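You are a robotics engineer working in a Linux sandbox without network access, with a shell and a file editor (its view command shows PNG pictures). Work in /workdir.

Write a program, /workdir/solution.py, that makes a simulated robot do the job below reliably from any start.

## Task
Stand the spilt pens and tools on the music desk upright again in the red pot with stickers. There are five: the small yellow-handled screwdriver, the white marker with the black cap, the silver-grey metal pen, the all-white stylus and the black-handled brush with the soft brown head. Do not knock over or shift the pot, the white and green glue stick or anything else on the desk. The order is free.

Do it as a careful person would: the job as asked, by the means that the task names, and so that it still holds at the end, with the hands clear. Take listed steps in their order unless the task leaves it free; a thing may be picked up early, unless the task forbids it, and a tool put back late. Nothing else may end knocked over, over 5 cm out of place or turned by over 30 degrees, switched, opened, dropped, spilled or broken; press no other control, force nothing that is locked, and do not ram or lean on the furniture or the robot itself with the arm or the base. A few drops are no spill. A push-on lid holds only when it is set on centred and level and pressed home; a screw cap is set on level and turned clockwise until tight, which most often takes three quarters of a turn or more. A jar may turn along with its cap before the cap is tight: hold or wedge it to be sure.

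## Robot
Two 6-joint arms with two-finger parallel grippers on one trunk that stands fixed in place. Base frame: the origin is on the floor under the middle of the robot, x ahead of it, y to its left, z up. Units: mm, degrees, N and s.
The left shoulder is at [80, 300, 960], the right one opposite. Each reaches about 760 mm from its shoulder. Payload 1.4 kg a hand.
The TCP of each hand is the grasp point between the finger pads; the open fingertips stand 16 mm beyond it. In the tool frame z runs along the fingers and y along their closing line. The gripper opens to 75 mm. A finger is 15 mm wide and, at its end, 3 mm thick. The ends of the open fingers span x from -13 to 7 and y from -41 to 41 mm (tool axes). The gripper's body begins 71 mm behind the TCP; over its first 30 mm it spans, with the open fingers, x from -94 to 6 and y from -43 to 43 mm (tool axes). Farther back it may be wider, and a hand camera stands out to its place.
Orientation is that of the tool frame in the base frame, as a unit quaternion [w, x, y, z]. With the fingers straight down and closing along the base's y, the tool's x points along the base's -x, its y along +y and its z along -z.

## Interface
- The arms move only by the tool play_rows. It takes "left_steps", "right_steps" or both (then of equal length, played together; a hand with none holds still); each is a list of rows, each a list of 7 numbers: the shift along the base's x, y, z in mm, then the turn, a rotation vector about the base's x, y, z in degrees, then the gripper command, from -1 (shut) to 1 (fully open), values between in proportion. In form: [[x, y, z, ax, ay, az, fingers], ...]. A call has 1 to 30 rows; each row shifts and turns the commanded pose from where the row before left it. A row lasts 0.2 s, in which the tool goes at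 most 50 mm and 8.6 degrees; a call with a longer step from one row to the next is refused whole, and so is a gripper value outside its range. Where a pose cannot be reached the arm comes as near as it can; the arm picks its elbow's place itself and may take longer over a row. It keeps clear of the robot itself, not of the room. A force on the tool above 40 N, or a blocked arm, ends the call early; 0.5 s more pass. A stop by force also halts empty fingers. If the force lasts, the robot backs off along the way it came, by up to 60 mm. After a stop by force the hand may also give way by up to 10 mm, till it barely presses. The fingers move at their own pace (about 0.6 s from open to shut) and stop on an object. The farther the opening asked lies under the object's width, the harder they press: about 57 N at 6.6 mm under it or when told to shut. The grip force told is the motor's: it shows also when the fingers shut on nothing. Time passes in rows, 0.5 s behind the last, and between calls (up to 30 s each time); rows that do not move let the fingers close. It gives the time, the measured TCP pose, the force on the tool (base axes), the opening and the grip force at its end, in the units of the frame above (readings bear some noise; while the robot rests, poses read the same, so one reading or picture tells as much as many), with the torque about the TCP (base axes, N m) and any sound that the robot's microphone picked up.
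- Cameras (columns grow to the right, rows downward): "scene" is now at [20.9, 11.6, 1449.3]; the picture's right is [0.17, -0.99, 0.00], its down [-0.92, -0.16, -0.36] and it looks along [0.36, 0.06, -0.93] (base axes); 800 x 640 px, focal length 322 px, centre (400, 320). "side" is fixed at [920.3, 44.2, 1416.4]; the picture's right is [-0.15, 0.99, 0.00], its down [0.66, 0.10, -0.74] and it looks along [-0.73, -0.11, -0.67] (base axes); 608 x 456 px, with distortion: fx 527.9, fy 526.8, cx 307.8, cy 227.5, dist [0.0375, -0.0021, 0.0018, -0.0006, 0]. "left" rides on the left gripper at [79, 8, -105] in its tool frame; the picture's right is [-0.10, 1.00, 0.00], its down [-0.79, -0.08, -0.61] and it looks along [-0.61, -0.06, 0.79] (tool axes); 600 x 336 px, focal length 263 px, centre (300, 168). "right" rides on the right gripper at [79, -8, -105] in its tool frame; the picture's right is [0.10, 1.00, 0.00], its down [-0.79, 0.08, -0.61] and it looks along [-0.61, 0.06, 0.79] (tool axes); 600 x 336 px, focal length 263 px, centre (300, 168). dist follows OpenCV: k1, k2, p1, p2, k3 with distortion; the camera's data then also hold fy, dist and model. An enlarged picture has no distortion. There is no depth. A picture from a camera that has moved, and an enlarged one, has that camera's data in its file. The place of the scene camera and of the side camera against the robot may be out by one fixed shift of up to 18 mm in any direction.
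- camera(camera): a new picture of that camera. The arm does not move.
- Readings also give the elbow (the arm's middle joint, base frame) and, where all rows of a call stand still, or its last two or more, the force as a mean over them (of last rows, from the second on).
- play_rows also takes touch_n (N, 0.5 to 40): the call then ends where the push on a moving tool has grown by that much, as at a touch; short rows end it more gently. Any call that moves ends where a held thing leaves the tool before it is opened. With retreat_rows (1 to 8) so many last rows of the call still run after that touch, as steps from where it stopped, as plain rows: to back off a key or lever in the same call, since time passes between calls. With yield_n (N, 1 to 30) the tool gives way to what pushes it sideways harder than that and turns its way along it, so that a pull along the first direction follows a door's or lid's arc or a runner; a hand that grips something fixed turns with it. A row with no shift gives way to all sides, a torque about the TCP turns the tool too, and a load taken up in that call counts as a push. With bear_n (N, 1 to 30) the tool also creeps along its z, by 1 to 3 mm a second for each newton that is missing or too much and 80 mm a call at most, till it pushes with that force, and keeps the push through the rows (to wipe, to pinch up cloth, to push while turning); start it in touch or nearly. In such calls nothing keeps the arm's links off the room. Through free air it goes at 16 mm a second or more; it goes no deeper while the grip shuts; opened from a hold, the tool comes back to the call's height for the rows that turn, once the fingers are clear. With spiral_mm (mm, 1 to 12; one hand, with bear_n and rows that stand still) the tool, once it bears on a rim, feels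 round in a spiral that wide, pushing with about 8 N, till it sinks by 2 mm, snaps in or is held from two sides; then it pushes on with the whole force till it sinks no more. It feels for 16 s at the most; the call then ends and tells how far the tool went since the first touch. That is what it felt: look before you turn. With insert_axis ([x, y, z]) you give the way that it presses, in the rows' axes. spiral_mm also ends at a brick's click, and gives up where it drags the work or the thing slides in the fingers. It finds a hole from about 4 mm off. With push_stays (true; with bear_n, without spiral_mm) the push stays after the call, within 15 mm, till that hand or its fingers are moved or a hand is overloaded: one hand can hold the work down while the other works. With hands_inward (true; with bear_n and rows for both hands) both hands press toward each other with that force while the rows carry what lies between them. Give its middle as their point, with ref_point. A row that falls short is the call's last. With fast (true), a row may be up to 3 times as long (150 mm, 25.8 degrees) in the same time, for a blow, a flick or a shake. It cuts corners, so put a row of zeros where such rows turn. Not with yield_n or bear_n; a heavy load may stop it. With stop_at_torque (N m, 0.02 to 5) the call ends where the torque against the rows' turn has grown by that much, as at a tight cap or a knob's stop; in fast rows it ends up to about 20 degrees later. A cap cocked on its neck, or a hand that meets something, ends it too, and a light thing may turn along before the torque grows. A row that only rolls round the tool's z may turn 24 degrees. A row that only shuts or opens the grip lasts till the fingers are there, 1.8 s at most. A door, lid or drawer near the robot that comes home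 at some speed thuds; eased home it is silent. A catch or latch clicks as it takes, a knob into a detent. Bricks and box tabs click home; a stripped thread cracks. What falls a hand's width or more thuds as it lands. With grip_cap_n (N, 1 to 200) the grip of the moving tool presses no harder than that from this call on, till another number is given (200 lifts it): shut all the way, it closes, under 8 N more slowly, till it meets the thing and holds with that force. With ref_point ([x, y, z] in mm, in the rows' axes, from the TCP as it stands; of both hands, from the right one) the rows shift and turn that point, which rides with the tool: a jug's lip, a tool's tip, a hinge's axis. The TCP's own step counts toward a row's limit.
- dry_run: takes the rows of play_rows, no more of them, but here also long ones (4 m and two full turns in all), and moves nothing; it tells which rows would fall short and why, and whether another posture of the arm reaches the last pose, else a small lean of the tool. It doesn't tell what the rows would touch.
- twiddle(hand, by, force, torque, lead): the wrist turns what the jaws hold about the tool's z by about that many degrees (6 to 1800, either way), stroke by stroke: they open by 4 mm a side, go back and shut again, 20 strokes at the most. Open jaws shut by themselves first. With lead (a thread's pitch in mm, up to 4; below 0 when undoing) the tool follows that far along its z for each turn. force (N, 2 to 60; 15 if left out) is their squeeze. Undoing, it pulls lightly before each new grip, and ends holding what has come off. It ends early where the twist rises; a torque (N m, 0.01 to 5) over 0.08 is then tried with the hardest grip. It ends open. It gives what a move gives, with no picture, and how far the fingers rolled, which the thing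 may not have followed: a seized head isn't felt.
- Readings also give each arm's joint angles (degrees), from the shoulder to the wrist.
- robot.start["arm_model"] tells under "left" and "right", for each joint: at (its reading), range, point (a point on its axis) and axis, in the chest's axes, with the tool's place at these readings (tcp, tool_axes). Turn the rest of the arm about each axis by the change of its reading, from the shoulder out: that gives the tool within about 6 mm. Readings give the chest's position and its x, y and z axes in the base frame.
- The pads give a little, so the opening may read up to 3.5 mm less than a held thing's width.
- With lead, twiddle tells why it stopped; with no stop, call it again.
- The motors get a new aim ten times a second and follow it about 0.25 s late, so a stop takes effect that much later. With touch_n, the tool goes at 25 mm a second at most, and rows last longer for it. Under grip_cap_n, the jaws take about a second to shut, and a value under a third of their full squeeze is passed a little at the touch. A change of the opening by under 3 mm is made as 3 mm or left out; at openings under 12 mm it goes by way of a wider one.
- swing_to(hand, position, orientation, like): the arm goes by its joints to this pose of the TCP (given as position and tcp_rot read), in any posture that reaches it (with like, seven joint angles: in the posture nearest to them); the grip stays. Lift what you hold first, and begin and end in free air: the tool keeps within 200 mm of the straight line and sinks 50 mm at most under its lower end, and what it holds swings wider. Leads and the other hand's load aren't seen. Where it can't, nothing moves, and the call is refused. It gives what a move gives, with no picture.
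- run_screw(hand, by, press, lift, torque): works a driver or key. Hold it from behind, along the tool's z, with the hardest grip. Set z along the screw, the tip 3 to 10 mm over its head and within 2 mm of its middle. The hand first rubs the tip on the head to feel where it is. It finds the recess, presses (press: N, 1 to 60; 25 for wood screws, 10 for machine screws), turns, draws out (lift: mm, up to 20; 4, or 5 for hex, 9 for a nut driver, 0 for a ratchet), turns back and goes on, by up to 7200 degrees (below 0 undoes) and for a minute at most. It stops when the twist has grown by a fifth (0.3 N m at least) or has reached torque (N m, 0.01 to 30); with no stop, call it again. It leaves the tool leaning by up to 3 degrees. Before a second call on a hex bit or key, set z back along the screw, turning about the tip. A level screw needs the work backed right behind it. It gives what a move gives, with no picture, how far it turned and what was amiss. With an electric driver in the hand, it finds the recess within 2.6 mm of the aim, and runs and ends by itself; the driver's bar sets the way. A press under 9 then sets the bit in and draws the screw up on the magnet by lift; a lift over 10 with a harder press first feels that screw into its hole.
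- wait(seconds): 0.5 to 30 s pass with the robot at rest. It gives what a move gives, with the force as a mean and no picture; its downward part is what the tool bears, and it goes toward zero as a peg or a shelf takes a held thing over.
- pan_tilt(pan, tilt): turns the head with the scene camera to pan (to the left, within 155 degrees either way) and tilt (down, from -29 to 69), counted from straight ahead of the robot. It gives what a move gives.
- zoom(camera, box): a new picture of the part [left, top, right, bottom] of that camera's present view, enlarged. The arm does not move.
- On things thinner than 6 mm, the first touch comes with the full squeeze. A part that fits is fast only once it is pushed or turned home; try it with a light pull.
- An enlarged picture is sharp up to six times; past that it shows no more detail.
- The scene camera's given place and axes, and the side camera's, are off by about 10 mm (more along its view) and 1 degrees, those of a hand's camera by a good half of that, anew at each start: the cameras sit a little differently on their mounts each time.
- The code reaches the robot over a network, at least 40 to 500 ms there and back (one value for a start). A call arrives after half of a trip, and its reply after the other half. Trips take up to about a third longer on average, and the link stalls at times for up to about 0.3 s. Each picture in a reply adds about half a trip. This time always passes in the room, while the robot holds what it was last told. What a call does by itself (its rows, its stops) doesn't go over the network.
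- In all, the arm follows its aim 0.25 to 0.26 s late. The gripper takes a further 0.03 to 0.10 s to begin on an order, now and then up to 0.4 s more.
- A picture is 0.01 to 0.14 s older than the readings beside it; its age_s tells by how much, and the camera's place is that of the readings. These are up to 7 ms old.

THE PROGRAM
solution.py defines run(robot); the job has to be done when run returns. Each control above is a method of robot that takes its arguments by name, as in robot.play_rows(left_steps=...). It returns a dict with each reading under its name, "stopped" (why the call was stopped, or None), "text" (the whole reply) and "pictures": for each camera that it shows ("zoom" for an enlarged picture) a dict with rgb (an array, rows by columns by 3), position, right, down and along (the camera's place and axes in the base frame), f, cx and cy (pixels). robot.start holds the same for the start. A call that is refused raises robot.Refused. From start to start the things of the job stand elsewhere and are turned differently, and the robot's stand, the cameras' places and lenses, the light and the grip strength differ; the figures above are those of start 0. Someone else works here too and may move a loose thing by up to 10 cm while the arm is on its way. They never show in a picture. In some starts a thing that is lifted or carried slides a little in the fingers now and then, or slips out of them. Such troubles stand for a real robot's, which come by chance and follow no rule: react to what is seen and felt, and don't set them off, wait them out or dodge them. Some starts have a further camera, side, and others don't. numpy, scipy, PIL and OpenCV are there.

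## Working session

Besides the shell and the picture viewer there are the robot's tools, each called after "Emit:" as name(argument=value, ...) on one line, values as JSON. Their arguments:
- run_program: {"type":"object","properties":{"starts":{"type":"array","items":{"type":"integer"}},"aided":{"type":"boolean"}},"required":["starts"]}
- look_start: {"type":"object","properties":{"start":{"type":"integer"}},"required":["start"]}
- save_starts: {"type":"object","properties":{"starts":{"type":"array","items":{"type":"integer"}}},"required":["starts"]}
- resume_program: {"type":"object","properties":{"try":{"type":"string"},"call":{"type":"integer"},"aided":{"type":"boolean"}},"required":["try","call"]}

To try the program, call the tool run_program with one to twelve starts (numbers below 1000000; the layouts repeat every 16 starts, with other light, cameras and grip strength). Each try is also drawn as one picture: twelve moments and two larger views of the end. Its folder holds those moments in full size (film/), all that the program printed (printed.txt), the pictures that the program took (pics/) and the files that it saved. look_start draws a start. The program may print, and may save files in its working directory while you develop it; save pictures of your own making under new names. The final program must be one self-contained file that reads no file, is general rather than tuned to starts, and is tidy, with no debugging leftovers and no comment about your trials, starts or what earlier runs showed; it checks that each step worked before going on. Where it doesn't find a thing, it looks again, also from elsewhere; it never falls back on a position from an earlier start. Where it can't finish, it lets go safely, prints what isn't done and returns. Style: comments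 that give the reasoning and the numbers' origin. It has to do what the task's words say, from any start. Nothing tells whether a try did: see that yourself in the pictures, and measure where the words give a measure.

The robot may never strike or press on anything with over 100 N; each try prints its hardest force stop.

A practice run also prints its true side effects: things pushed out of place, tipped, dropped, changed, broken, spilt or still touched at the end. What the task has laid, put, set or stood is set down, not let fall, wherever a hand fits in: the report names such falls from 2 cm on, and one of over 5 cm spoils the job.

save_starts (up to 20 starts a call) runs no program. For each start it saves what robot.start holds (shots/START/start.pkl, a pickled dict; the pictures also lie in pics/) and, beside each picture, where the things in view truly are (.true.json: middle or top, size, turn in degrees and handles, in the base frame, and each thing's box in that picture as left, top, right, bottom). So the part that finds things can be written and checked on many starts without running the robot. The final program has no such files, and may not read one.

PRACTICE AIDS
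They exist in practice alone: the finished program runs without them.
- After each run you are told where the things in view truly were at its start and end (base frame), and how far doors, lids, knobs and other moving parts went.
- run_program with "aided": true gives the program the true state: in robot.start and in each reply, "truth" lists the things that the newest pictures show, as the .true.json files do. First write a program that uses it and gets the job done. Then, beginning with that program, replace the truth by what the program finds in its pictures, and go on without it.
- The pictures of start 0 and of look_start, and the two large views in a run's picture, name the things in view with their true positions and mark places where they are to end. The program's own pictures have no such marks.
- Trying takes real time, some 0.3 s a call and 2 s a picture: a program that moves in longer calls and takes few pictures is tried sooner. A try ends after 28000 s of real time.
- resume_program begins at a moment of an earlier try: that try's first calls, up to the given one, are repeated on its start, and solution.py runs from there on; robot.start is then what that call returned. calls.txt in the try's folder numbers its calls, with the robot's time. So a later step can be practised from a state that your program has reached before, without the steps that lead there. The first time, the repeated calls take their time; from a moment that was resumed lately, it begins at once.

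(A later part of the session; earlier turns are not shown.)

```bash
cd /workdir && cat parts/c_arm.py parts/d_plan.py
```

```text
# --------------------------------------------------------------------------
# The arms
# --------------------------------------------------------------------------

# Link sizes, from robot.start["arm_model"].  Joints here: the arm's bearing,
# shoulder, elbow and wrist pitch, the wrist's swing to the left, and the roll.
SHOULDER_OUT, SHOULDER_Z = 20.0, 960.0
UPPER_ARM, FOREARM, WRIST_LINK = 264.0, 252.2, 74.0
FOREARM_ZERO = -103.76                      # the forearm's pitch with shoulder and elbow at 0
WRIST_IN_TOOL = np.array([-45.0, 0.0, -166.0])
JOINT_LOW = np.array([-140.0, -88.0, 2.0, -88.0, -88.0, -118.0])
JOINT_HIGH = np.array([140.0, 118.0, 175.0, 88.0, 88.0, 118.0])
# What a plan keeps in hand at each joint, and of the reach, for the corrections that the cameras call for.
JOINT_MARGIN, REACH_MARGIN = np.array([3.0, 3.0, 3.0, 4.0, 4.0, 8.0]), 15.0
# Friction leaves each joint this far behind its command (from the readings after slow moves).
JOINT_LAG = np.array([0.18, 0.65, 0.52, 0.33, 0.33, 0.24])

FULL_GAP = 75.0
PAD_POINT = np.array([-1.0, 0.0, 10.0])     # tool: where the axis of a pen lies when the tips are on the desk
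TIP_CORNER = np.array([5.0, 0.0, 16.0])     # tool: the corner of the shut fingers that their camera sees foremost


def hand_balls(gap):
    """Centres (tool frame) and radii of balls that cover the hand.

    A finger is a wedge: straight on the camera's side, sloping at 45 degrees
    on the other, and 3 mm thick at its end but 25 mm at its root.
    """
    finger = [(3, 14, 1.5), (-5, 14, 1.5), (4, 4, 2), (-12, 4, 2), (3, -8, 3), (-18, -8, 3), (0, -24, 7), (-27, -22, 7),
              (-3, -44, 11), (-25, -44, 11), (-44, -40, 9), (-62, -54, 10), (-84, -60, 10)]
    balls = [(x, side * (gap / 2 + r), z, r) for x, z, r in finger for side in (-1, 1)]
    balls += [(x, y, -82, 16) for x, y in product((-80, -56, -32, -8), (-29, 0, 29))]      # body
    balls += [(-45, 0, -120, 33), (-45, 0, -155, 33), (-82, 0, -108, 20)]                  # motor
    balls += [(x, 0, -119, 12) for x in (10, 32, 54)] + [(89, 0, -119, 24)]                # camera on its rod
    balls = np.array(balls, float)
    return balls[:, :3], balls[:, 3]


class Arm:
    """One arm: its geometry, and moves that allow for the joints' friction."""

    def __init__(self, robot, side):
        self.robot, self.side = robot, side
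        point = robot.start["arm_model"][side]["point"][0]
        self.base = np.array([point[0], point[1], SHOULDER_Z])
        self.read(robot.start)
        self.home = self.joints.copy()
        self.command = self.joints.copy()       # as far as it is known
        self.opening = FULL_GAP                 # as commanded
        self.load = None                        # the Thing it holds, in the tool frame
        self.camera_shift = np.zeros(3)                # tool: its camera's true place less the given one
        self.map_shift = np.zeros(3)            # add to places on the head's map to get this arm's

    def read(self, reply):
        w, x, y, z = reply[f"{self.side}_tcp_rot"]
        self.position = np.array(reply[f"{self.side}_position"], float)
        self.rotation = Rotation.from_quat([x, y, z, w]).as_matrix()
        self.gap = reply[f"{self.side}_finger_gap"]
        self.joints = self.solve(self.position, self.rotation)[0]

    def chain(self, joints):
        """TCP, tool axes, elbow, wrist joint and wrist motor for joint angles (..., 6)."""
        bearing, shoulder, elbow, pitch, swing, roll = (np.radians(joints[..., [n]]) for n in range(6))
        out = level(joints[..., 0])
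        left = np.cross(UP, out)
        fore, link = shoulder + elbow + np.radians(FOREARM_ZERO), shoulder + elbow + pitch - np.pi / 2
        elbow_at = self.base + SHOULDER_OUT * out + UPPER_ARM * (np.sin(shoulder) * out + np.cos(shoulder) * UP)
        wrist_at = elbow_at + FOREARM * (np.cos(fore) * out - np.sin(fore) * UP)
        link_axis = np.cos(link) * out - np.sin(link) * UP
        z = np.cos(swing) * link_axis + np.sin(swing) * left
        unrolled_y = np.cos(swing) * left - np.sin(swing) * link_axis
        unrolled_x = np.cross(unrolled_y, z)
        x = np.cos(roll) * unrolled_x + np.sin(roll) * unrolled_y
        rotation = np.stack([x, np.cross(z, x), z], axis=-1)
        centre = wrist_at + WRIST_LINK * link_axis
        return centre - rotation @ WRIST_IN_TOOL, rotation, elbow_at, wrist_at, centre - 45.0 * unrolled_x

    def solve(self, position, rotation):
        """Joint angles for TCP poses, and how many margins are left to the nearest limit (under 0: out of reach)."""
        centre = position + rotation @ WRIST_IN_TOOL - self.base
        bearing = bearing_of(centre)
        out = level(bearing)
        left = np.cross(UP, out)
        x, z = rotation[..., 0], rotation[..., 2]
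        link = np.arctan2(-z[..., 2], (z * out).sum(-1))
        link = np.where(link < -np.pi / 2, link + 2 * np.pi, link)
        swing = np.arcsin(np.clip((z * left).sum(-1), -1, 1))
        link_axis = np.cos(link)[..., None] * out - np.sin(link)[..., None] * UP
        unrolled_y = np.cos(swing)[..., None] * left - np.sin(swing)[..., None] * link_axis
        roll = np.arctan2((x * unrolled_y).sum(-1), (x * np.cross(unrolled_y, z)).sum(-1))
        wrist = centre - WRIST_LINK * link_axis - SHOULDER_OUT * out
        ahead, height = (wrist * out).sum(-1), wrist[..., 2]
        span = np.hypot(ahead, height)
        at_shoulder = np.arccos(np.clip((UPPER_ARM**2 + span**2 - FOREARM**2) / (2 * UPPER_ARM * span), -1, 1))
        at_elbow = np.arccos(np.clip((UPPER_ARM**2 + FOREARM**2 - span**2) / (2 * UPPER_ARM * FOREARM), -1, 1))
        shoulder = np.degrees(np.arctan2(ahead, height) - at_shoulder)
        elbow = 90.0 - FOREARM_ZERO - np.degrees(at_elbow)
        joints = np.stack([bearing, shoulder, elbow, np.degrees(link) + 90.0 - shoulder - elbow,
                           np.degrees(swing), np.degrees(roll)], axis=-1)
        spare = (np.minimum(joints - JOINT_LOW, JOINT_HIGH - joints) / JOINT_MARGIN).min(axis=-1)
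        return joints, np.minimum(spare, (UPPER_ARM + FOREARM - span) / REACH_MARGIN)

    def balls(self, joints, gap, load=None):
        """Centres (..., n, 3) and radii of balls that cover the hand, what it holds, the wrist and the forearm."""
        position, rotation, elbow, wrist, motor = self.chain(joints)
        centres, radii = hand_balls(gap)
        if load is not None:
            centres, radii = (np.concatenate(pair) for pair in zip((centres, radii), load.balls()))
        centres = position[..., None, :] + centres @ np.swapaxes(rotation, -1, -2)
        links = [motor, (motor + wrist) / 2] + [wrist + share * (elbow - wrist) for share in (0, 0.25, 0.5, 0.75, 1)]
        return (np.concatenate([centres, np.stack(links, axis=-2)], axis=-2),
                np.concatenate([radii, [42, 42, 45, 38, 38, 38, 50]]))

    def play(self, rows, **options):
        reply = self.robot.play_rows(**{f"{self.side}_steps": rows}, **options)
        self.read(reply)
        if reply["stopped"]:
            self.command = self.joints.copy()
            raise Setback(f"the {self.side} arm stopped: {reply['stopped']}")

    def follow(self, waypoints, pace=25.0, pressing=False):
        """Go through joint-space waypoints at up to pace mm a row.

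        Each joint is commanded past its waypoint by its lag, in the way that it
        is moving.  Afterwards the readings correct what is believed of the
        command, unless the hand may be pressing on something.
        """
        rows, before, fingers = [], self.joints, 2.0 * self.opening / FULL_GAP - 1.0
        for joints in waypoints:
            lag = JOINT_LAG * np.clip((joints - before) / 0.12, -1.0, 1.0)
            goal = np.clip(joints + lag, JOINT_LOW, JOINT_HIGH)
            positions, rotations = self.chain(np.linspace(self.command, goal, 21))[:2]
            shifts = np.linalg.norm(np.diff(positions, axis=0), axis=1)
            turns = np.degrees(Rotation.from_matrix(rotations[1:] @ np.swapaxes(rotations[:-1], 1, 2)).magnitude())
            count = int(np.ceil(20 * max(shifts.max() / pace, turns.max() / min(7.5, pace / 4), 0.01)))
            positions, rotations = self.chain(np.linspace(self.command, goal, count + 1))[:2]
            turns = np.degrees(Rotation.from_matrix(rotations[1:] @ np.swapaxes(rotations[:-1], 1, 2)).as_rotvec())
            rows += np.c_[np.diff(positions, axis=0), turns, np.full(count, fingers)].tolist()
            self.command, before = goal, joints
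        for first in range(0, len(rows), 30):
            self.play(rows[first:first + 30])
        if not pressing:
            excess = self.command - self.joints - lag
            slack = JOINT_LAG * 1.2 - abs(lag)
            self.command -= 0.7 * (excess - np.clip(excess, -slack, slack))

    def line(self, position, rotation=None, pace=15.0, pressing=False):
        """Go straight to a pose."""
        rotation = self.rotation if rotation is None else rotation
        turn = Rotation.from_matrix(rotation @ self.rotation.T).as_rotvec()
        count = int(max(np.linalg.norm(position - self.position) / (0.9 * pace), np.degrees(np.linalg.norm(turn)) / 5)) + 1
        shares = np.linspace(0, 1, count + 1)[1:, None]
        joints, spare = self.solve(self.position + shares * (position - self.position),
                                   Rotation.from_rotvec(shares * turn).as_matrix() @ self.rotation)
        if spare[-1] < 0 or spare.min() < -0.5:
            raise Setback(f"the {self.side} arm cannot reach {position.round()}")
        self.follow(joints, pace, pressing)

    def withdraw(self, shift):
        """Shift the hand as nearly as its joints allow, without turning it more than they need."""
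        shares = np.linspace(0, 1, int(np.linalg.norm(shift) / 10.0) + 2)[1:, None]
        joints = self.solve(self.position + shares * shift, np.broadcast_to(self.rotation, (len(shares), 3, 3)))[0]
        self.follow(np.clip(joints, JOINT_LOW + 1.0, JOINT_HIGH - 1.0), pace=12.0)

    def lower(self, position, rotation, beyond):
        """Go down to a pose and up to so far beyond it, until something stops the hand; then ease off.

        The joints are soft, about 0.7 N a mm, so a touch shows as the hand
        lagging behind, long before the force tells.  Gives whether it touched.
        """
        for depth in np.arange(-4.0, beyond + 1.0, 4.0):
            self.line(position - depth * UP, rotation, pace=8.0, pressing=True)
            lag = self.position[2] - (position[2] - depth)
            note("down", lag=lag, depth=depth, arm=self)
            if lag > 5.0:
                self.follow([self.joints], pressing=True)
                return True
        return False

    def holds(self):
        return self.load is not None and self.gap > 3.0

    def held(self):
        """The load where the readings have it."""
        return Thing(self.load.kind, self.position + self.rotation @ self.load.foot, self.rotation @ self.load.axis)

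    def set_fingers(self, gap, **options):
        self.opening = gap
        self.play([[0.0] * 6 + [2.0 * gap / FULL_GAP - 1.0]] * 2, **options)

    def look(self):
        """A view from the hand's camera, with the hand itself marked as hidden."""
        picture = self.robot.camera(camera=self.side)["pictures"][self.side]
        view = View(picture)
        view.origin = view.origin + self.rotation @ self.camera_shift
        for side in (-1, 1):
            finger = [(x, side * (self.gap / 2 + y), z) for x, z, thick in
                      ((6, 17, 4), (-7, 17, 4), (7, -45, 23), (-60, -45, 23)) for y in (0, thick)]
            view.seen[view.outline(self.position + finger @ self.rotation.T, 2)] = 0
        view.seen[view.outline(self.position + grid((-94, 7), (-65, 65), (-55, -75)) @ self.rotation.T, 2)] = 0
        return view


# --------------------------------------------------------------------------
# Planning
# --------------------------------------------------------------------------

PLATE_FRONT, PLATE_TOP = 135.0, 900.0       # the plate that the robot's shoulders stand on
FILLED_POT_TOP = POT_FLOOR_Z + 150.0        # how high the pens in it stand
HOVER = 70.0                                # over a grip: where the hand first looks at it
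TIP_OVER_RIM = 30.0                         # of a carried thing: three times the arm's error in height

# A pose has a slack of 1 with these margins; they cover the errors that are left after a look.
FIRM_MARGIN, LOOSE_MARGIN = 15.0, 4.0


class Desk:
    """The head camera's map: the pot, the things that lie about, and the room between all that stands there."""

    def __init__(self, view, in_pot, filled, earlier=None):
        self.view, self.filled = view, filled
        self.pot = find_pot(view)
        if self.pot is None:
            raise Setback("the pot is not in view")
        known = view.outline(pot_corners(self.pot, filled), 3)
        view.seen[known] = 0
        self.glue = find_glue(view)
        if self.glue is None and earlier is not None:
            self.glue = earlier.glue        # the things in the pot may have come to hide it
        if self.glue is not None:
            known |= view.outline(glue_corners(self.glue), 5)
        view.seen[known] = 0
        # It takes better evidence to believe that a thing has left the pot.
        self.lying = [thing for thing, score in find_lying(view, KINDS) if thing.kind.name not in in_pot or score > 0.7]
        for thing in self.lying:
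            for centre, radius in zip(*thing.balls()):
                known |= view.outline(centre + ring(radius + 6.0, 0.0, np.arange(0, 360, 45)), 1)

        def on_map(image):
            return (view.sample(image.astype(np.float32), MAP_POINTS) > 0.5).astype(np.uint8)

        def cleaned(mask):
            return cv2.morphologyEx(mask, cv2.MORPH_OPEN, np.ones((4, 4), np.uint8))

        def distance_to(mask):
            return CELL * cv2.distanceTransform(1 - mask, cv2.DIST_L2, 5)

        wood = cleaned(on_map(view.maps["wood"]))
        count, labels, stats, _ = cv2.connectedComponentsWithStats(wood, connectivity=4)
        wood = (labels == 1 + np.argmax(stats[1:, cv2.CC_STAT_AREA])).astype(np.uint8)
        self.beyond = self._beyond_edges(wood)
        # Whatever is neither wood, nor known, nor beyond the desk's edge is taken to stand on it.
        self.to_clutter = distance_to(cleaned((1 - wood) & (1 - on_map(known)) & (self.beyond < -4.0)))
        self.to_cover = distance_to(cleaned(1 - wood))

    @staticmethod
    def _beyond_edges(wood):
        """For each cell, how far it lies beyond the desk's free edges, at its front and at its right."""
        hull = cv2.approxPolyDP(cv2.convexHull(np.argwhere(wood).astype(np.int32)), 4.0, True)[:, 0]
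        corners = MAP_POINTS[hull[:, 0], hull[:, 1]]
        beyond = np.full(wood.shape, -1000.0, np.float32)
        for one, other in zip(corners, np.roll(corners, 1, axis=0)):
            outward = unit(np.cross(other - one, UP))
            outward *= np.sign(outward @ (one - corners.mean(axis=0)))
            if np.linalg.norm(other - one) > 120.0 and outward @ level(-157.0) > 0.0:
                beyond = np.maximum(beyond, (MAP_POINTS - one) @ outward)
        return beyond

    @staticmethod
    def at(layer, points):
        """A map layer's values under some points."""
        rows = np.clip((points[..., 0] - MAP_X[0]) / CELL, 0, len(MAP_X) - 1).round().astype(int)
        columns = np.clip((points[..., 1] - MAP_Y[0]) / CELL, 0, len(MAP_Y) - 1).round().astype(int)
        return layer[rows, columns]

    def to_firm(self, points, pot_open=False):
        """Distances to what must not be touched.  With pot_open the pot counts as its wall alone."""
        def column(beside, top):
            above = points[..., 2] - top
            return np.hypot(np.maximum(beside, 0), np.maximum(above, 0)) + np.minimum(np.maximum(beside, above), 0)

        def from_axis(centre):
            return np.hypot(points[..., 0] - centre[0], points[..., 1] - centre[1])

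        # The mouse and the keyboards are under 60 mm high; past them, 660 mm out, the shelves rise.
        clutter_top = DESK_Z + 60.0 + 1.5 * np.maximum(from_axis((0, 0)) - 660.0, 0)
        gaps = [column(self.at(self.to_clutter, points), clutter_top), column(points[..., 0] - PLATE_FRONT, PLATE_TOP)]
        if pot_open:
            # To touch the rim from above does no harm, so it needs only half the margin.
            gaps.append(column(abs(from_axis(self.pot) - POT_RADIUS + 2.0) - 2.0, POT_RIM_Z) + FIRM_MARGIN / 2)
        else:
            gaps.append(column(from_axis(self.pot) - POT_RADIUS, POT_RIM_Z))
            if self.filled:
                gaps.append(column(from_axis(self.pot) - POT_RADIUS + 5.0, FILLED_POT_TOP - 10.0))
        if self.glue is not None:
            gaps.append(column(from_axis(self.glue) - GLUE_RADIUS - 5.0, DESK_Z + GLUE_HEIGHT))
        return np.min(gaps, axis=0)

    def to_loose(self, points, but):
        """Distances to the things that lie about, but for the kind given."""
        gaps = np.full(points.shape[:-1], 1000.0)
        for thing in self.lying:
            if but is None or thing.kind.name != but.name:
                along = np.clip((points - thing.foot) @ thing.axis, 0, thing.kind.length)
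                radius = np.interp(along, *np.transpose([((a + b) / 2, d / 2) for a, b, d, _ in thing.kind.parts]))
                gaps = np.minimum(gaps, np.linalg.norm(points - thing.at(along), axis=-1) - radius)
        return gaps

    def slack(self, arm, position, rotation, gap, kind, pot_open=False):
        """How well the arm, which is to hold this kind, can be at some poses: 1 or more with all margins kept."""
        joints, spare = arm.solve(position, rotation)
        slack = np.array(spare, float)
        within = slack > 0
        centres, radii = arm.balls(joints[within], gap)
        points = centres - arm.map_shift
        over_desk = np.where(radii > 7.0, points[..., 2] - DESK_Z, np.inf)      # the fingers' ends may touch it
        firm = np.minimum(self.to_firm(points, pot_open), over_desk) - radii
        loose = self.to_loose(points, kind) - radii
        room = np.minimum(firm / FIRM_MARGIN, loose / LOOSE_MARGIN).min(axis=-1)
        slack[within] = np.minimum(slack[within], room)
        return slack


@dataclass(frozen=True)
class Grip:
    """A way to hold a lying thing, with the hand's camera toward its lower end."""
    arm: Arm
    flipped: bool       # whether the thing's top counts as its lower end
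    at: float           # from the lower end
    tilt: float         # of the fingers from straight down, toward the lower end
    roll: float         # about the thing's axis
    play: float         # between the thing and each finger as they come down

    def gap(self, thing):
        """The fingers slope back over the next 20 mm, where the thing may be thicker."""
        return max(thing.kind.diameter(self.at), thing.kind.diameter(self.at + 20.0)) + 2.0 * self.play

    def facing(self, thing):
        return thing.reversed() if self.flipped else thing

    def pose(self, thing, height=0.0):
        """The TCP's pose for a thing (or many) that already faces the right way."""
        x = -thing.axis
        upright = np.stack([x, np.cross(-UP, x), np.broadcast_to(-UP, x.shape)], axis=-1)
        rotation = upright @ turned((1, 0, 0), self.roll) @ turned((0, 1, 0), self.tilt)
        point = thing.at(self.at) * (1, 1, 0) + (DESK_Z + 6.0 + height) * UP
        return point - rotation @ PAD_POINT, rotation

    def load(self, thing):
        """The thing in the tool frame, once it is held."""
        position, rotation = self.pose(thing)
        return Thing(thing.kind, (thing.foot - position) @ rotation, thing.axis @ rotation)

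    def merit(self, desk, thing):
        """The least slack on the way down (2 is plenty), less a little for a narrow gap or an odd angle."""
        thing = self.facing(thing).shifted(self.arm.map_shift)
        slack = np.min([desk.slack(self.arm, *self.pose(thing, height), self.gap(thing), thing.kind)
                        for height in (0.0, HOVER / 2, HOVER)], axis=0)
        return soft_limit(slack) - abs(self.tilt - 12.0) / 100 - abs(self.roll) / 60 - (10.0 - self.play) / 25


@dataclass(frozen=True)
class Standing:
    """A way to hold a thing in the pot."""
    azimuth: float      # where the fingers point
    lean: float         # of the thing's top, away from the hand, so that it comes to rest on the far side
    drop: float         # of its lower end to the pot's floor, where the fingers would else meet the rim

    def pose(self, load, foot):
        def frame(axis, ahead):
            sideways = unit(np.cross(axis, ahead))
            return np.stack([axis, sideways, np.cross(axis, sideways)], axis=-1)

        ahead = level(self.azimuth)
        axis = unit(UP + np.tan(np.radians(self.lean)) * ahead)
        rotation = frame(axis, ahead) @ frame(load.axis, np.array([0.0, 0.0, 1.0])).T
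        return foot - rotation @ load.foot, rotation

    def foot(self, pot, count):
        """Where the lower end of the next thing goes, with count things in the pot: first far, then nearer."""
        ahead, aside = ((0, 0), (0, 8), (0, -8), (-5, 4), (-8, -4))[min(count, 4)]
        ahead -= 50.0 * np.tan(np.radians(self.lean))
        return pot + ahead * level(self.azimuth) + aside * level(self.azimuth + 90.0) + (POT_FLOOR_Z + self.drop) * UP


def soft_limit(slack):
    """Slack counts in full up to 1, and by a third from there to 2.5."""
    return np.minimum(slack, 1.0) + np.clip(slack - 1.0, 0.0, 1.5) / 3


def best_standing(desk, arm, load, count):
    """The best way for an arm to stand its load in the pot, and its merit."""
    options = [Standing(*values) for values in product(range(-90, 101, 10), (8.0, 14.0, 20.0), (0.0, 8.0))]
    feet = np.array([option.foot(desk.pot + arm.map_shift, count) for option in options])
    positions, rotations = (np.array(v) for v in zip(*(o.pose(load, foot) for o, foot in zip(options, feet))))
    raised = positions + (POT_RIM_Z + TIP_OVER_RIM - feet[:, 2:]) * UP
    slack = np.min([desk.slack(arm, where, rotations, 20.0, load.kind, pot_open=True)
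                    for where in (positions, (positions + raised) / 2, raised)], axis=0)
    # The head must see the thing's lower half past the arm.
    centres, radii = arm.balls(arm.solve(raised, rotations)[0], 10.0)
    eye = desk.view.origin + arm.map_shift
    sights = unit(raised + np.array([rotations @ load.at(s) for s in (0.0, 30.0, 60.0)]) - eye)[:, :, None]
    in_sight = (np.linalg.norm(np.cross(centres - eye, sights), axis=-1) - radii).min(axis=(0, 2)) / 12.0
    merits = soft_limit(np.minimum(slack, in_sight)) - [(o.lean - 8.0) / 40 + o.drop / 50 + abs(o.azimuth) / 600
                                                        for o in options]
    return options[np.argmax(merits)], merits.max()


def pot_grips(desk, arms, thing, count):
    """The grips at a thing's upper end from which it can be stood in the pot, each with that step's merit."""
    grips = []
    for arm, tilt in product(arms, (-10.0, 0.0, 10.0, 20.0)):
        grip = Grip(arm, False, thing.kind.grip, tilt, 0.0, 10.0)
        merit = best_standing(desk, arm, grip.load(thing), count)[1]
        if merit > 0:
            grips += [(replace(grip, flipped=flipped, roll=roll, play=play), merit) for flipped, roll, play in
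                      product((False, True)[:1 + thing.kind.either_way], (0.0, -8.0, 8.0), (10.0, 6.0))]
    return grips


def joint_merit(*merits):
    """The worst step counts most."""
    return 0.75 * np.min(merits, axis=0) + 0.25 * np.mean(merits, axis=0)


def plan_direct(desk, arms, thing, count):
    """The best grip to take a thing straight to the pot, and its merit."""
    rated = [(grip, joint_merit(grip.merit(desk, thing), merit)) for grip, merit in pot_grips(desk, arms, thing, count)]
    return max(rated, key=lambda pair: pair[1], default=(None, -np.inf))


def free_places(desk, thing):
    """Many places (as one Thing) where a thing could lie on bare wood, and the room round each."""
    options = grid(np.arange(240, 620, 20), np.arange(-200, 240, 20), np.arange(0, 360, 15))
    axes = level(options[:, 2])
    feet = np.c_[options[:, :2], np.full(len(options), thing.foot[2])] - axes * thing.kind.length / 2
    room = np.min([np.minimum(desk.at(desk.to_cover, feet + s * axes), desk.to_firm(feet + s * axes))
                   - thing.kind.diameter(s) / 2 for s in np.linspace(0, thing.kind.length, 9)], axis=0)
    best = np.argsort(-room)[:1500]
    best = best[room[best] > 8.0]
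    return Thing(thing.kind, feet[best], axes[best]), room[best]


def plan_move(desk, arms, thing, count):
    """The best grip, and place, to lay a thing down where it can be taken to the pot; and their merit."""
    places, room = free_places(desk, thing)
    onward = [(grip, merit) for grip, merit in pot_grips(desk, arms, thing, count) if grip.roll == 0 and grip.play > 8]
    if len(room) == 0 or not onward:
        return None, None, -np.inf
    then = np.max([np.minimum(grip.merit(desk, places), merit) for grip, merit in onward], axis=0)
    then = np.minimum(then, soft_limit(room / 22.0))
    best = np.argsort(-then)[:300]
    places, then = Thing(thing.kind, places.foot[best], places.axis[best]), then[best]
    length = thing.kind.length
    holds = [s for s in np.arange(22.0, length - 15.0, 12.0) if 8.5 < thing.kind.diameter(s) < 20.0]
    grips = [Grip(arm, flipped, length - at if flipped else at, tilt, roll, play) for arm, flipped, at, tilt, roll, play in
             product(arms, (False, True), holds, (-25.0, -10.0, 0.0, 10.0, 20.0), (0.0, -8.0, 8.0), (10.0, 6.0))]
    # A grip near the middle keeps the thing level.
    first = np.array([grip.merit(desk, thing) - abs(grip.at - length / 2) / 600 for grip in grips])
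    plans = []
    for arm, flipped in product(arms, (False, True)):
        for n in [n for n in np.argsort(-first) if grips[n].arm is arm and grips[n].flipped == flipped][:4]:
            merits = joint_merit(np.full(len(then), first[n]), grips[n].merit(desk, places), then)
            merits -= np.linalg.norm(places.middle - thing.middle, axis=1) / 3000
            best = np.argmax(merits)
            plans.append((grips[n], Thing(thing.kind, places.foot[best], places.axis[best]), merits[best]))
    return max(plans, key=lambda plan: plan[2])


def plan_path(desk, arm, goal):
    """Joint waypoints from where the arm is to a goal, by way of two points in between.

    The two are found by drawing many at random, ever closer round the best so
    far.  A path costs by its length and by how near it comes to anything; a
    load should also stay low and over the desk, in case it slips.
    """
    shares = np.linspace(0, 1, 8, endpoint=False)[:, None]
    kind = None if arm.load is None else arm.load.kind

    def paths(vias):
        stops = [np.broadcast_to(arm.joints, vias[:, 0].shape), vias[:, 0], vias[:, 1],
                 np.broadcast_to(goal, vias[:, 0].shape)]
        legs = [a[:, None] + shares * (b - a)[:, None] for a, b in zip(stops, stops[1:])]
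        return np.concatenate(legs + [stops[-1][:, None]], axis=1)

    def judge(joints):
        centres, radii = arm.balls(joints, max(arm.gap, arm.opening), arm.load)
        points = centres - arm.map_shift
        room = (np.min([desk.to_firm(points), desk.to_loose(points, kind), points[..., 2] - DESK_Z], axis=0)
                - radii).min(axis=-1)
        steps = np.linalg.norm(np.diff(centres, axis=1), axis=-1).max(axis=-1)
        near = np.maximum(45.0 - room, 0.0) ** 2 / 40
        if arm.load is not None:
            middle = points[..., -17, :]
            near += np.maximum(desk.at(desk.beyond, middle) + 50.0, 0) / 10 + (middle[..., 2] - DESK_Z) / 100
        return (steps * (1.0 + (near[:, 1:] + near[:, :-1]) / 2)).sum(axis=1) + (steps ** 2).sum(axis=1) / 60, room

    random = np.random.default_rng(0)
    best = np.linspace(arm.joints, goal, 4)[1:3]
    for spread in (14.0, 10.0, 6.0, 4.0, 2.0):
        vias = best + spread * random.normal(size=(90, 2, 6)) * (0.7, 0.7, 1.0, 1.2, 1.0, 1.0)
        vias = np.clip(np.concatenate([vias, best[None]]), JOINT_LOW + JOINT_MARGIN, JOINT_HIGH - JOINT_MARGIN)
        costs, room = judge(paths(vias))
        best, room = vias[np.argmin(costs)], room[np.argmin(costs)]
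    if room.min() < min(10.0, room[0] - 3.0, room[-1] - 3.0):
        raise Setback(f"the {arm.side} arm has no free way")
    return paths(best[None])[0, 2::2]
```

```bash
cd /workdir && cat parts/e_job.py parts/z_dev.py; cat mk.sh ed.py lib.py lg.sh mont.py
```

```text
# --------------------------------------------------------------------------
# The job
# --------------------------------------------------------------------------

HEAD_PAN, HEAD_TILT = 0.0, 58.0     # puts the work space in the middle of the head's picture
LOOK_Z = POT_RIM_Z + 50.0           # of the TCP for a first look: over all things, however the map errs
GOOD_ENOUGH = 0.55                  # a plan's merit: some 8 mm from what stands, 2 mm from what lies
MAX_STEPS = 3


def note(*args, **kwargs):
    pass


class Job:
    def __init__(self, robot):
        self.robot = robot
        self.arms = [Arm(robot, "right"), Arm(robot, "left")]
        self.oriented = set()       # the arms whose camera_shift and map_shift can be trusted
        self.in_pot = set()         # names
        self.desk = None
        self.pot_spot = None        # the middle of the pot's close-ups
        self.pot_before = None      # the close-up of the last survey
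        robot.pan_tilt(pan=HEAD_PAN, tilt=HEAD_TILT)
        self.wide = View(robot.camera(camera="scene")["pictures"]["scene"])

    # ---- looking from the head ----

    def enlarged(self, corners, wood=None):
        """A view from the head that just takes in the given points."""
        pixels = self.wide.pixels(corners)
        box = [int(v) for v in (*pixels.min(axis=0), *pixels.max(axis=0))]
        return View(self.robot.zoom(camera="scene", box=box)["pictures"]["zoom"], wood)

    def pot_view(self):
        """The pot, and the room over it for a thing that is held there."""
        around = np.arange(0, 360, 90)
        corners = [ring(90.0, POT_RIM_Z, around), ring(70.0, POT_RIM_Z + 120.0, around), ring(70.0, DESK_Z, around)]
        return self.enlarged(self.pot_spot + np.concatenate(corners), self.desk.view.wood)

    def survey(self, handled=None):
        """Map the desk, with both arms at home, and see whether the thing last handled is now in the pot."""
        view = self.enlarged(grid((170.0, 760.0), (-230.0, 300.0), (DESK_Z,)))
        self.desk = Desk(view, self.in_pot, bool(self.in_pot) or handled is not None, self.desk)
        note("survey", desk=self.desk)
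        if self.pot_spot is None or np.linalg.norm(self.desk.pot - self.pot_spot) > 25.0:
            self.pot_spot, self.pot_before = self.desk.pot, None
        before, self.pot_before = self.pot_before, self.pot_view()
        lying = {thing.kind.name for thing in self.desk.lying}
        self.in_pot -= lying
        if handled is not None and handled.name not in lying:
            added = 1000.0 if before is None else added_to_pot(self.pot_before, before, self.desk.pot)
            note("added", added=added, view=self.pot_before)
            if added > 150.0:
                self.in_pot.add(handled.name)

    # ---- moving ----

    def travel(self, arm, position, rotation):
        joints, spare = arm.solve(position, rotation)
        if spare < 0:
            raise Setback(f"the {arm.side} arm cannot reach {position.round()}")
        arm.follow(plan_path(self.desk, arm, joints), pace=30.0)

    def go_home(self, arm):
        arm.follow(plan_path(self.desk, arm, arm.home), pace=40.0)

    def get_bearings(self, arm):
        """From well above the desk, learn how an arm's camera sits and how far the head's map is out for it."""
        desk = self.desk
        options = grid(np.arange(300, 520, 20), np.arange(-140, 200, 20), np.arange(-60, 61, 20))
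        positions = np.c_[options[:, :2], np.full(len(options), LOOK_Z)]
        ahead = level(options[:, 2])
        rotations = np.stack([-ahead, np.cross(UP, ahead), np.broadcast_to(-UP, ahead.shape)], axis=-1)
        # The camera sees the desk 90 mm past the fingertips, and should find bare wood there.
        behind = positions + 90.0 * ahead
        merits = np.minimum(desk.slack(arm, positions, rotations, 0.0, None) / 2, desk.at(desk.to_cover, behind) / 30)
        merits = np.minimum(merits, 1.0)
        for thing in desk.lying:
            off = np.linalg.norm((thing.middle - positions + 20.0 * ahead)[:, :2], axis=1)
            merits += 0.1 * ramp(off, 220.0, 60.0)
        arm.set_fingers(0.0)
        for _ in range(3):
            best = np.argmax(merits)
            merits[np.linalg.norm(behind - behind[best], axis=1) < 35.0] = -np.inf
            self.travel(arm, positions[best], rotations[best])
            arm.camera_shift = np.zeros(3)
            view = arm.look()
            shift = find_camera_shift(view, arm.position, arm.rotation)
            note("bearings", arm=arm, view=view, shift=shift)
            if shift is None:
                continue
            view.origin = view.origin + arm.rotation @ shift
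            pairs = product(find_lying(view, [thing.kind for thing in desk.lying], 0.4), desk.lying)
            shifts = [seen.middle - mapped.middle for (seen, _), mapped in pairs if seen.kind is mapped.kind]
            shifts = [s for s in shifts if np.linalg.norm(s) < 65.0]
            note("shifts", shifts=shifts)
            if shifts:
                arm.camera_shift, arm.map_shift = shift, np.median(shifts, axis=0)
                self.oriented.add(arm)
                return
        raise Setback(f"the {arm.side} hand's camera does not bear out the map")

    # ---- taking and laying down ----

    def take(self, grip, mapped):
        """Steer the fingers onto a thing by the hand's camera, grip it and lift it."""
        arm = grip.arm
        thing = grip.facing(mapped).shifted(arm.map_shift)
        arm.set_fingers(grip.gap(thing))
        self.travel(arm, *grip.pose(thing, HOVER))
        view = arm.look()
        seen, score = fit_lying(view, thing, bar_pattern(thing.kind, grip.at - 85.0), grip.at, (24, 22, 9), (4, 2, 3))
        note("hover", arm=arm, view=view, thing=seen, guess=thing, score=score)
        if score < 0.4:
            self.oriented.discard(arm)
            raise Setback("it is not where it was")
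        arm.map_shift = arm.map_shift + seen.at(grip.at) - thing.at(grip.at)
        thing = seen
        # Sideways first, while the hand is still high.
        arm.line(*grip.pose(thing, HOVER - 15.0))
        for height in (30.0, 16.0, 16.0, 16.0):
            arm.line(*grip.pose(thing, height))
            thing = self.sight(grip, thing)
            aside = (grip.pose(thing)[0] - arm.position) @ np.cross(UP, thing.axis)
            if height < 20.0 and abs(aside) < 0.4 * grip.play:
                break
        position, rotation = grip.pose(thing)
        if not arm.lower(position, rotation, 24.0) or arm.position[2] > position[2] + 16.0:
            raise Setback("the fingers do not meet the desk where it should be")
        desk_z = arm.position[2] - position[2]
        thing = self.sight(grip, thing.shifted(desk_z * UP))
        arm.set_fingers(0.0)
        note("gripped", arm=arm, desk_z=desk_z)
        # The pads give by up to 3.5 mm.
        if not thing.kind.diameter(grip.at) - 4.5 < arm.gap < grip.gap(thing) - 2.0 * grip.play + 2.0:
            raise Setback("the fingers missed it")
        # The fingers have centred the thing and turned it parallel to them, but where they hold it is as seen.
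        at = (arm.position + arm.rotation @ PAD_POINT - thing.foot) @ thing.axis
        arm.load = replace(grip, at=at).load(thing.shifted(-desk_z * UP))
        arm.withdraw(HOVER * UP)
        note("lifted", arm=arm, at=at)
        if not arm.holds():
            raise Setback("it slipped out of the fingers")

    def sight(self, grip, thing):
        """Look again, from close by, at the stretch of a thing that is to be gripped."""
        view = grip.arm.look()
        pattern = bar_pattern(thing.kind, grip.at - 62.0, grip.at + 28.0, pitch=3.0)
        seen, score = fit_lying(view, thing, pattern, grip.at, (10, 7, 4), (2, 1, 2))
        note("sight", arm=grip.arm, view=view, thing=seen, guess=thing, score=score)
        if score < 0.35:
            raise Setback("it is no longer under the fingers")
        return seen

    def lay(self, grip, place):
        """Lay the load down on the desk."""
        arm = grip.arm
        place = grip.facing(place).shifted(arm.map_shift)
        self.travel(arm, *grip.pose(place, HOVER / 2))
        arm.lower(*grip.pose(place), 24.0)
        arm.set_fingers(grip.gap(place))
        arm.load = None
        arm.withdraw(HOVER * UP)

    # ---- standing a thing in the pot ----

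    def stand(self, arm):
        """Carry the load over the pot, steer its lower end by the head camera, lower it in and let go."""
        desk, count = self.desk, len(self.in_pot)
        standing = best_standing(desk, arm, arm.load, count)[0]
        foot = standing.foot(desk.pot, count)
        over = foot + (POT_RIM_Z + TIP_OVER_RIM - foot[2]) * UP
        position, rotation = standing.pose(arm.load, over + arm.map_shift - 10.0 * level(standing.azimuth))
        self.travel(arm, position, rotation)
        at = float((PAD_POINT - arm.load.foot) @ arm.load.axis)
        sightings = []
        for _ in range(4):
            view = self.pot_view()
            pot = find_pot(view, desk.pot)
            mark_changes(view, self.pot_before)
            sightings.append((view, arm.held().shifted(-arm.map_shift), arm.rotation[:, 1]))
            held, score = find_held(sightings[-2:], at)
            note("over", arm=arm, view=view, thing=held, score=score, pot=pot, standing=standing, read=arm.held())
            if pot is None or np.linalg.norm(pot - desk.pot) > 12.0:
                raise Setback("the pot is not where it was")
            if score < 0.3:
                raise Setback("it is not seen over the pot")
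            error = (standing.foot(pot, count) - held.foot) * (1, 1, 0)
            position = arm.position + error
            if np.linalg.norm(error) < 6.0 and len(sightings) > 1:
                break
            arm.line(position, rotation, pace=10.0)
        position = position - (held.foot[2] - foot[2]) * UP
        arm.line(position + 55.0 * UP, rotation, pace=10.0)
        picture = self.robot.camera(camera=arm.side)["pictures"][arm.side]
        note("half", arm=arm, view=View(picture, desk.view.wood), pot=desk.pot + arm.map_shift)
        touched = arm.lower(position, rotation, 12.0)
        note("in", arm=arm, goal=position, touched=touched, view=self.pot_view())
        if arm.position[2] > position[2] + 18.0:
            raise Setback("it does not go down to the pot's floor")
        arm.set_fingers(arm.gap + 12.0)
        arm.load = None
        desk.filled = True
        arm.withdraw(10.0 * UP - 5.0 * level(standing.azimuth))
        arm.withdraw(25.0 * UP - 45.0 * level(standing.azimuth))

    # ---- the order of things ----

    def choose(self):
        """The next thing, the grip for it, and where to lay it first (None: it goes straight to the pot)."""
        # The short screwdriver is best put in first and the brush, whose head is in the way, last.
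        favour = {"screwdriver": 0.4, "brush": -0.4}
        count = len(self.in_pot)
        plans = [(thing, *plan_direct(self.desk, self.arms, thing, count)) for thing in self.desk.lying]
        note("plans", plans=[(t.kind.name, g, m) for t, g, m in plans])
        plans = [(thing, grip, None, merit) for thing, grip, merit in plans]
        if max(plan[3] for plan in plans) < GOOD_ENOUGH:
            moves = [(thing, *plan_move(self.desk, self.arms, thing, count)) for thing in self.desk.lying]
            plans += [(thing, grip, place, merit - 0.15) for thing, grip, place, merit in moves]
        good = [plan for plan in plans if plan[3] >= GOOD_ENOUGH]
        thing, grip, place, merit = (max(good, key=lambda plan: plan[3] + favour.get(plan[0].kind.name, 0.0)) if good
                                     else max(plans, key=lambda plan: plan[3]))
        note("choice", thing=thing, grip=grip, place=place, merit=merit)
        if merit < 0.0:
            raise Setback("no hand has room to take any of the things")
        return thing, grip, place

    def step(self):
        """Bring one thing to the pot, or to a better place; after a setback, leave things safe."""
        thing, grip, place = self.choose()
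        arm = grip.arm
        try:
            if arm not in self.oriented:
                self.get_bearings(arm)
            self.take(grip, thing)
            if place is None:
                self.stand(arm)
            else:
                self.lay(grip, place)
        except Setback as trouble:
            print(f"{thing.kind.name}: {trouble}")
            note("setback", trouble=trouble, arm=arm)
            self.back_off(grip, thing)
        self.go_home(arm)
        return thing.kind

    def back_off(self, grip, thing):
        """Get clear of the desk and the pot, and lay what is still held back where it came from."""
        arm = grip.arm
        arm.read(self.robot.wait(seconds=0.5))
        if arm.holds():
            foot = arm.held().foot - arm.map_shift
            if np.linalg.norm((foot - self.desk.pot)[:2]) < POT_RADIUS + 30.0:
                arm.withdraw(max(POT_RIM_Z + TIP_OVER_RIM - foot[2], 0.0) * UP)
            self.lay(grip, thing)
        else:
            arm.load = None
            arm.set_fingers(grip.gap(grip.facing(thing)))
            arm.withdraw(max(DESK_Z + HOVER - arm.position[2], 0.0) * UP)


def run(robot):
    job = Job(robot)
    job.survey()
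    for _ in range(MAX_STEPS):
        if not job.desk.lying:
            break
        job.survey(job.step())
    print("in the pot:", len(job.in_pot))


# ---- development logging (not part of the final program) ----
import pickle as _pk, time as _tm, traceback as _tb
np.set_printoptions(precision=1, suppress=True, linewidth=200)
_LOG = open("dev.txt", "w"); _N = [0]; _PICS = []; _LAST = {}
def _f(v):
    if isinstance(v, Arm): return f"{v.side[0]} p{v.position} gap{v.gap:.1f} ms{v.map_shift[:2]} q{v.joints.round()}"
    if isinstance(v, Thing): return f"<{v.kind.name[:5]} foot{v.foot} b{v.bearing:.1f} z{v.axis[2]:.2f}>"
    if isinstance(v, Grip): return f"<{v.arm.side[0]} f{int(v.flipped)} at{v.at:.0f} a{v.tilt:.0f} r{v.roll:.0f} p{v.play:.0f}>"
    if isinstance(v, Desk): return f"pot{v.pot[:2]} glue{v.glue} " + " ".join(f"{t.kind.name[:5]}{t.middle[:2].round()}b{t.bearing:.0f}({bar_agreement(v.view, bar_pattern(t.kind), t.foot[None], t.axis[None])[0]:.2f})" for t in v.lying)
    if isinstance(v, (list, tuple)): return "[" + ", ".join(_f(x) for x in v) + "]"
    if isinstance(v, (float, np.floating)): return f"{v:.2f}"
    return str(v)
def _draw(view, things, pot=None):
    im = np.ascontiguousarray(np.clip(view.rgb, 0, 255).astype(np.uint8)[..., ::-1])
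    im[view.seen < 0.5] //= 2
    for t, col in things:
        sw = unit(np.cross(t.axis, t.foot - view.origin))
        for a, b, d, _ in t.kind.parts:
            p = view.pixels([t.at(a) - sw * d / 2, t.at(a) + sw * d / 2, t.at(b) + sw * d / 2, t.at(b) - sw * d / 2])
            cv2.polylines(im, [(p * 8).round().astype(np.int32)], True, col, 1, cv2.LINE_AA, 3)
        cv2.circle(im, tuple(view.pixels(t.foot).round().astype(int).tolist()), 2, (0, 0, 255), -1)
    if pot is not None:
        cv2.polylines(im, [(view.pixels(pot + ring(44, 860, np.arange(0, 360, 10))) * 8).round().astype(np.int32)], True, (255, 255, 0), 1, cv2.LINE_AA, 3)
    return im
def note(tag, **kw):
    view = kw.pop("view", None); name = ""
    if "desk" in kw: view = kw["desk"].view
    if view is not None:
        _N[0] += 1; name = f"d{_N[0]:03d}_{tag}.jpg"
        things = [(t, (255, 0, 255)) for t in (kw["desk"].lying if "desk" in kw else [kw["thing"]] if kw.get("thing") else [])]
        cv2.imwrite(name, _draw(view, things, kw["desk"].pot if "desk" in kw else kw.get("pot")))
    print(f"#{_LAST.get('n',0)} t{_LAST.get('t',0):.0f}", tag, name[:4], " ".join(f"{k}={_f(v)}" for k, v in kw.items()), file=_LOG, flush=True)
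class _Spy:
    def __init__(s, r): s.r = r; s.start = r.start; s.Refused = r.Refused; _LAST["n"] = 0
    def __getattr__(s, name):
        def call(**kw):
            rep = getattr(s.r, name)(**kw); _LAST["n"] += 1; _LAST["t"] = rep.get("time_s", _LAST.get("t", 0)) or 0
            if "right_position" in rep: _LAST["read"] = {k: v for k, v in rep.items() if k not in ("pictures", "text", "truth")}
            for cam, p in (rep.get("pictures") or {}).items():
                q = dict(p); q["rgb"] = cv2.imencode(".png", p["rgb"])[1]
                _PICS.append(dict(n=_LAST["n"], cam=kw.get("camera"), pic=q, read=_LAST.get("read"), truth=rep.get("truth")))
            if rep.get("truth") and name in ("zoom", "camera"):
                up = [f"{t['name'][:8]} c{t['centre']} tilt{t['tilt']} yaw{t['yaw']} foot{t['foot_top_z'][0]}" for t in rep["truth"] if "tilt" in t and t["centre"][2] > 790 and t["name"] not in ("pen pot", "glue stick") and _LAST.get(t["name"]) != t["centre"]]
                _LAST.update({t["name"]: t.get("centre") for t in rep["truth"]})
                if up: print("  TRUE", up, file=_LOG, flush=True)
            if rep.get("stopped") or "sound" in str(rep.get("text", "")).lower(): print("  !!", name, rep.get("stopped"), [l for l in str(rep.get("text")).splitlines() if "sound" in l.lower()], file=_LOG, flush=True)
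            return rep
        return call
_run = run
def run(robot):
    try: _run(_Spy(robot))
    except Exception:
        _tb.print_exc(file=_LOG); print(_tb.format_exc()[-400:])
    finally:
        _LOG.flush(); _pk.dump(_PICS, open("pics.pkl", "wb"))
#!/bin/bash
cd /workdir; cat parts/a_head.py parts/b_vision.py parts/c_arm.py parts/d_plan.py parts/e_job.py parts/z_dev.py > solution.py; python3 -m py_compile solution.py
def sub(part, old, new, count=1):
    p=f'/workdir/parts/{part}.py'; s=open(p).read()
    assert s.count(old)>=1, ('missing', part, old[:60])
    assert count==0 or s.count(old)==count, ('ambiguous', part, old[:60], s.count(old))
    open(p,'w').write(s.replace(old,new))
def between(part, start, stop, new):
    """replace from the line starting with `start` up to (not including) `stop`"""
    p=f'/workdir/parts/{part}.py'; s=open(p).read()
    assert s.count(start)==1, ('start', start, s.count(start))
    i=s.index(start); j=len(s) if stop is None else s.index(stop,i+len(start))
    open(p,'w').write(s[:i]+new+s[j:])
import pickle,json,glob,time,sys,os
exec(''.join(open(f'/workdir/parts/{p}.py').read() for p in ('a_head','b_vision','c_arm','d_plan','e_job')))
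np.set_printoptions(precision=1,suppress=True,linewidth=170)
def note(*a,**k): pass
def pics(run):
    d=glob.glob('/workdir/runs/'+run+'*')[0] if not os.path.exists('/workdir/runs/'+run) else '/workdir/runs/'+run
    P=pickle.load(open(d+'/pics.pkl','rb'))
    for p in P: p['pic']['rgb']=cv2.imdecode(p['pic']['rgb'],1)
    return P
class RB: pass
def arm_of(p,side,start=0):
    rb=RB(); rb.start=pickle.load(open(f'/workdir/shots/{start}/start.pkl','rb')); a=Arm(rb,side); a.read(p['read']); return a
#!/bin/bash
# lg.sh run pattern [width]
grep -E "$2" runs/$1/dev.txt | sed -E 's/standing=Standing//; s/ q\[[^]]*\]//; s/ ms\[[^]]*\]//; s/ +/ /g; s/\[ /[/g; s/ \]/]/g; s/azimuth=/az/; s/ read=<[a-z]+ / rd</; s/ guess=<[^>]*>//' | cut -c1-${3:-200}
import sys,glob,cv2,numpy as np
# usage: mont.py rundir n1 n2 ... [-w width] [-c x0,y0,x1,y1 (crop for head views)]
a=sys.argv[1:]; W=600; crop=None; cols=2
if '-w' in a: i=a.index('-w'); W=int(a[i+1]); del a[i:i+2]
if '-n' in a: i=a.index('-n'); cols=int(a[i+1]); del a[i:i+2]
if '-c' in a: i=a.index('-c'); crop=[int(v) for v in a[i+1].split(',')]; del a[i:i+2]
ims=[]; d=None
for x in a:
    if '_' in x: d=glob.glob('runs/'+x+'*')[0] if not glob.glob('runs/'+x) else 'runs/'+x; continue
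    for f in sorted(glob.glob(f'{d}/d{int(x):03d}_*.jpg') if x.isdigit() else glob.glob(f'{d}/d*_{x}.jpg')):
        im=cv2.imread(f)
        if crop and im.shape[0]>400: im=im[crop[1]:crop[3],crop[0]:crop[2]]
        im=cv2.resize(im,(W,round(im.shape[0]*W/im.shape[1])),interpolation=cv2.INTER_AREA if W<im.shape[1] else cv2.INTER_CUBIC)
        cv2.putText(im,d.split('start')[-1]+' '+f.split('/')[-1][1:-4],(3,14),0,0.45,(0,255,0),1); ims.append(im)
rows=[]
for i in range(0,len(ims),cols):
    r=ims[i:i+cols]; h=max(m.shape[0] for m in r)
    r=[np.pad(m,((0,h-m.shape[0]),(0,0),(0,0))) for m in r]+[np.zeros((h,W,3),np.uint8)]*(cols-len(r))
    rows.append(np.hstack(r))
cv2.imwrite('v.png',np.vstack(rows))
```

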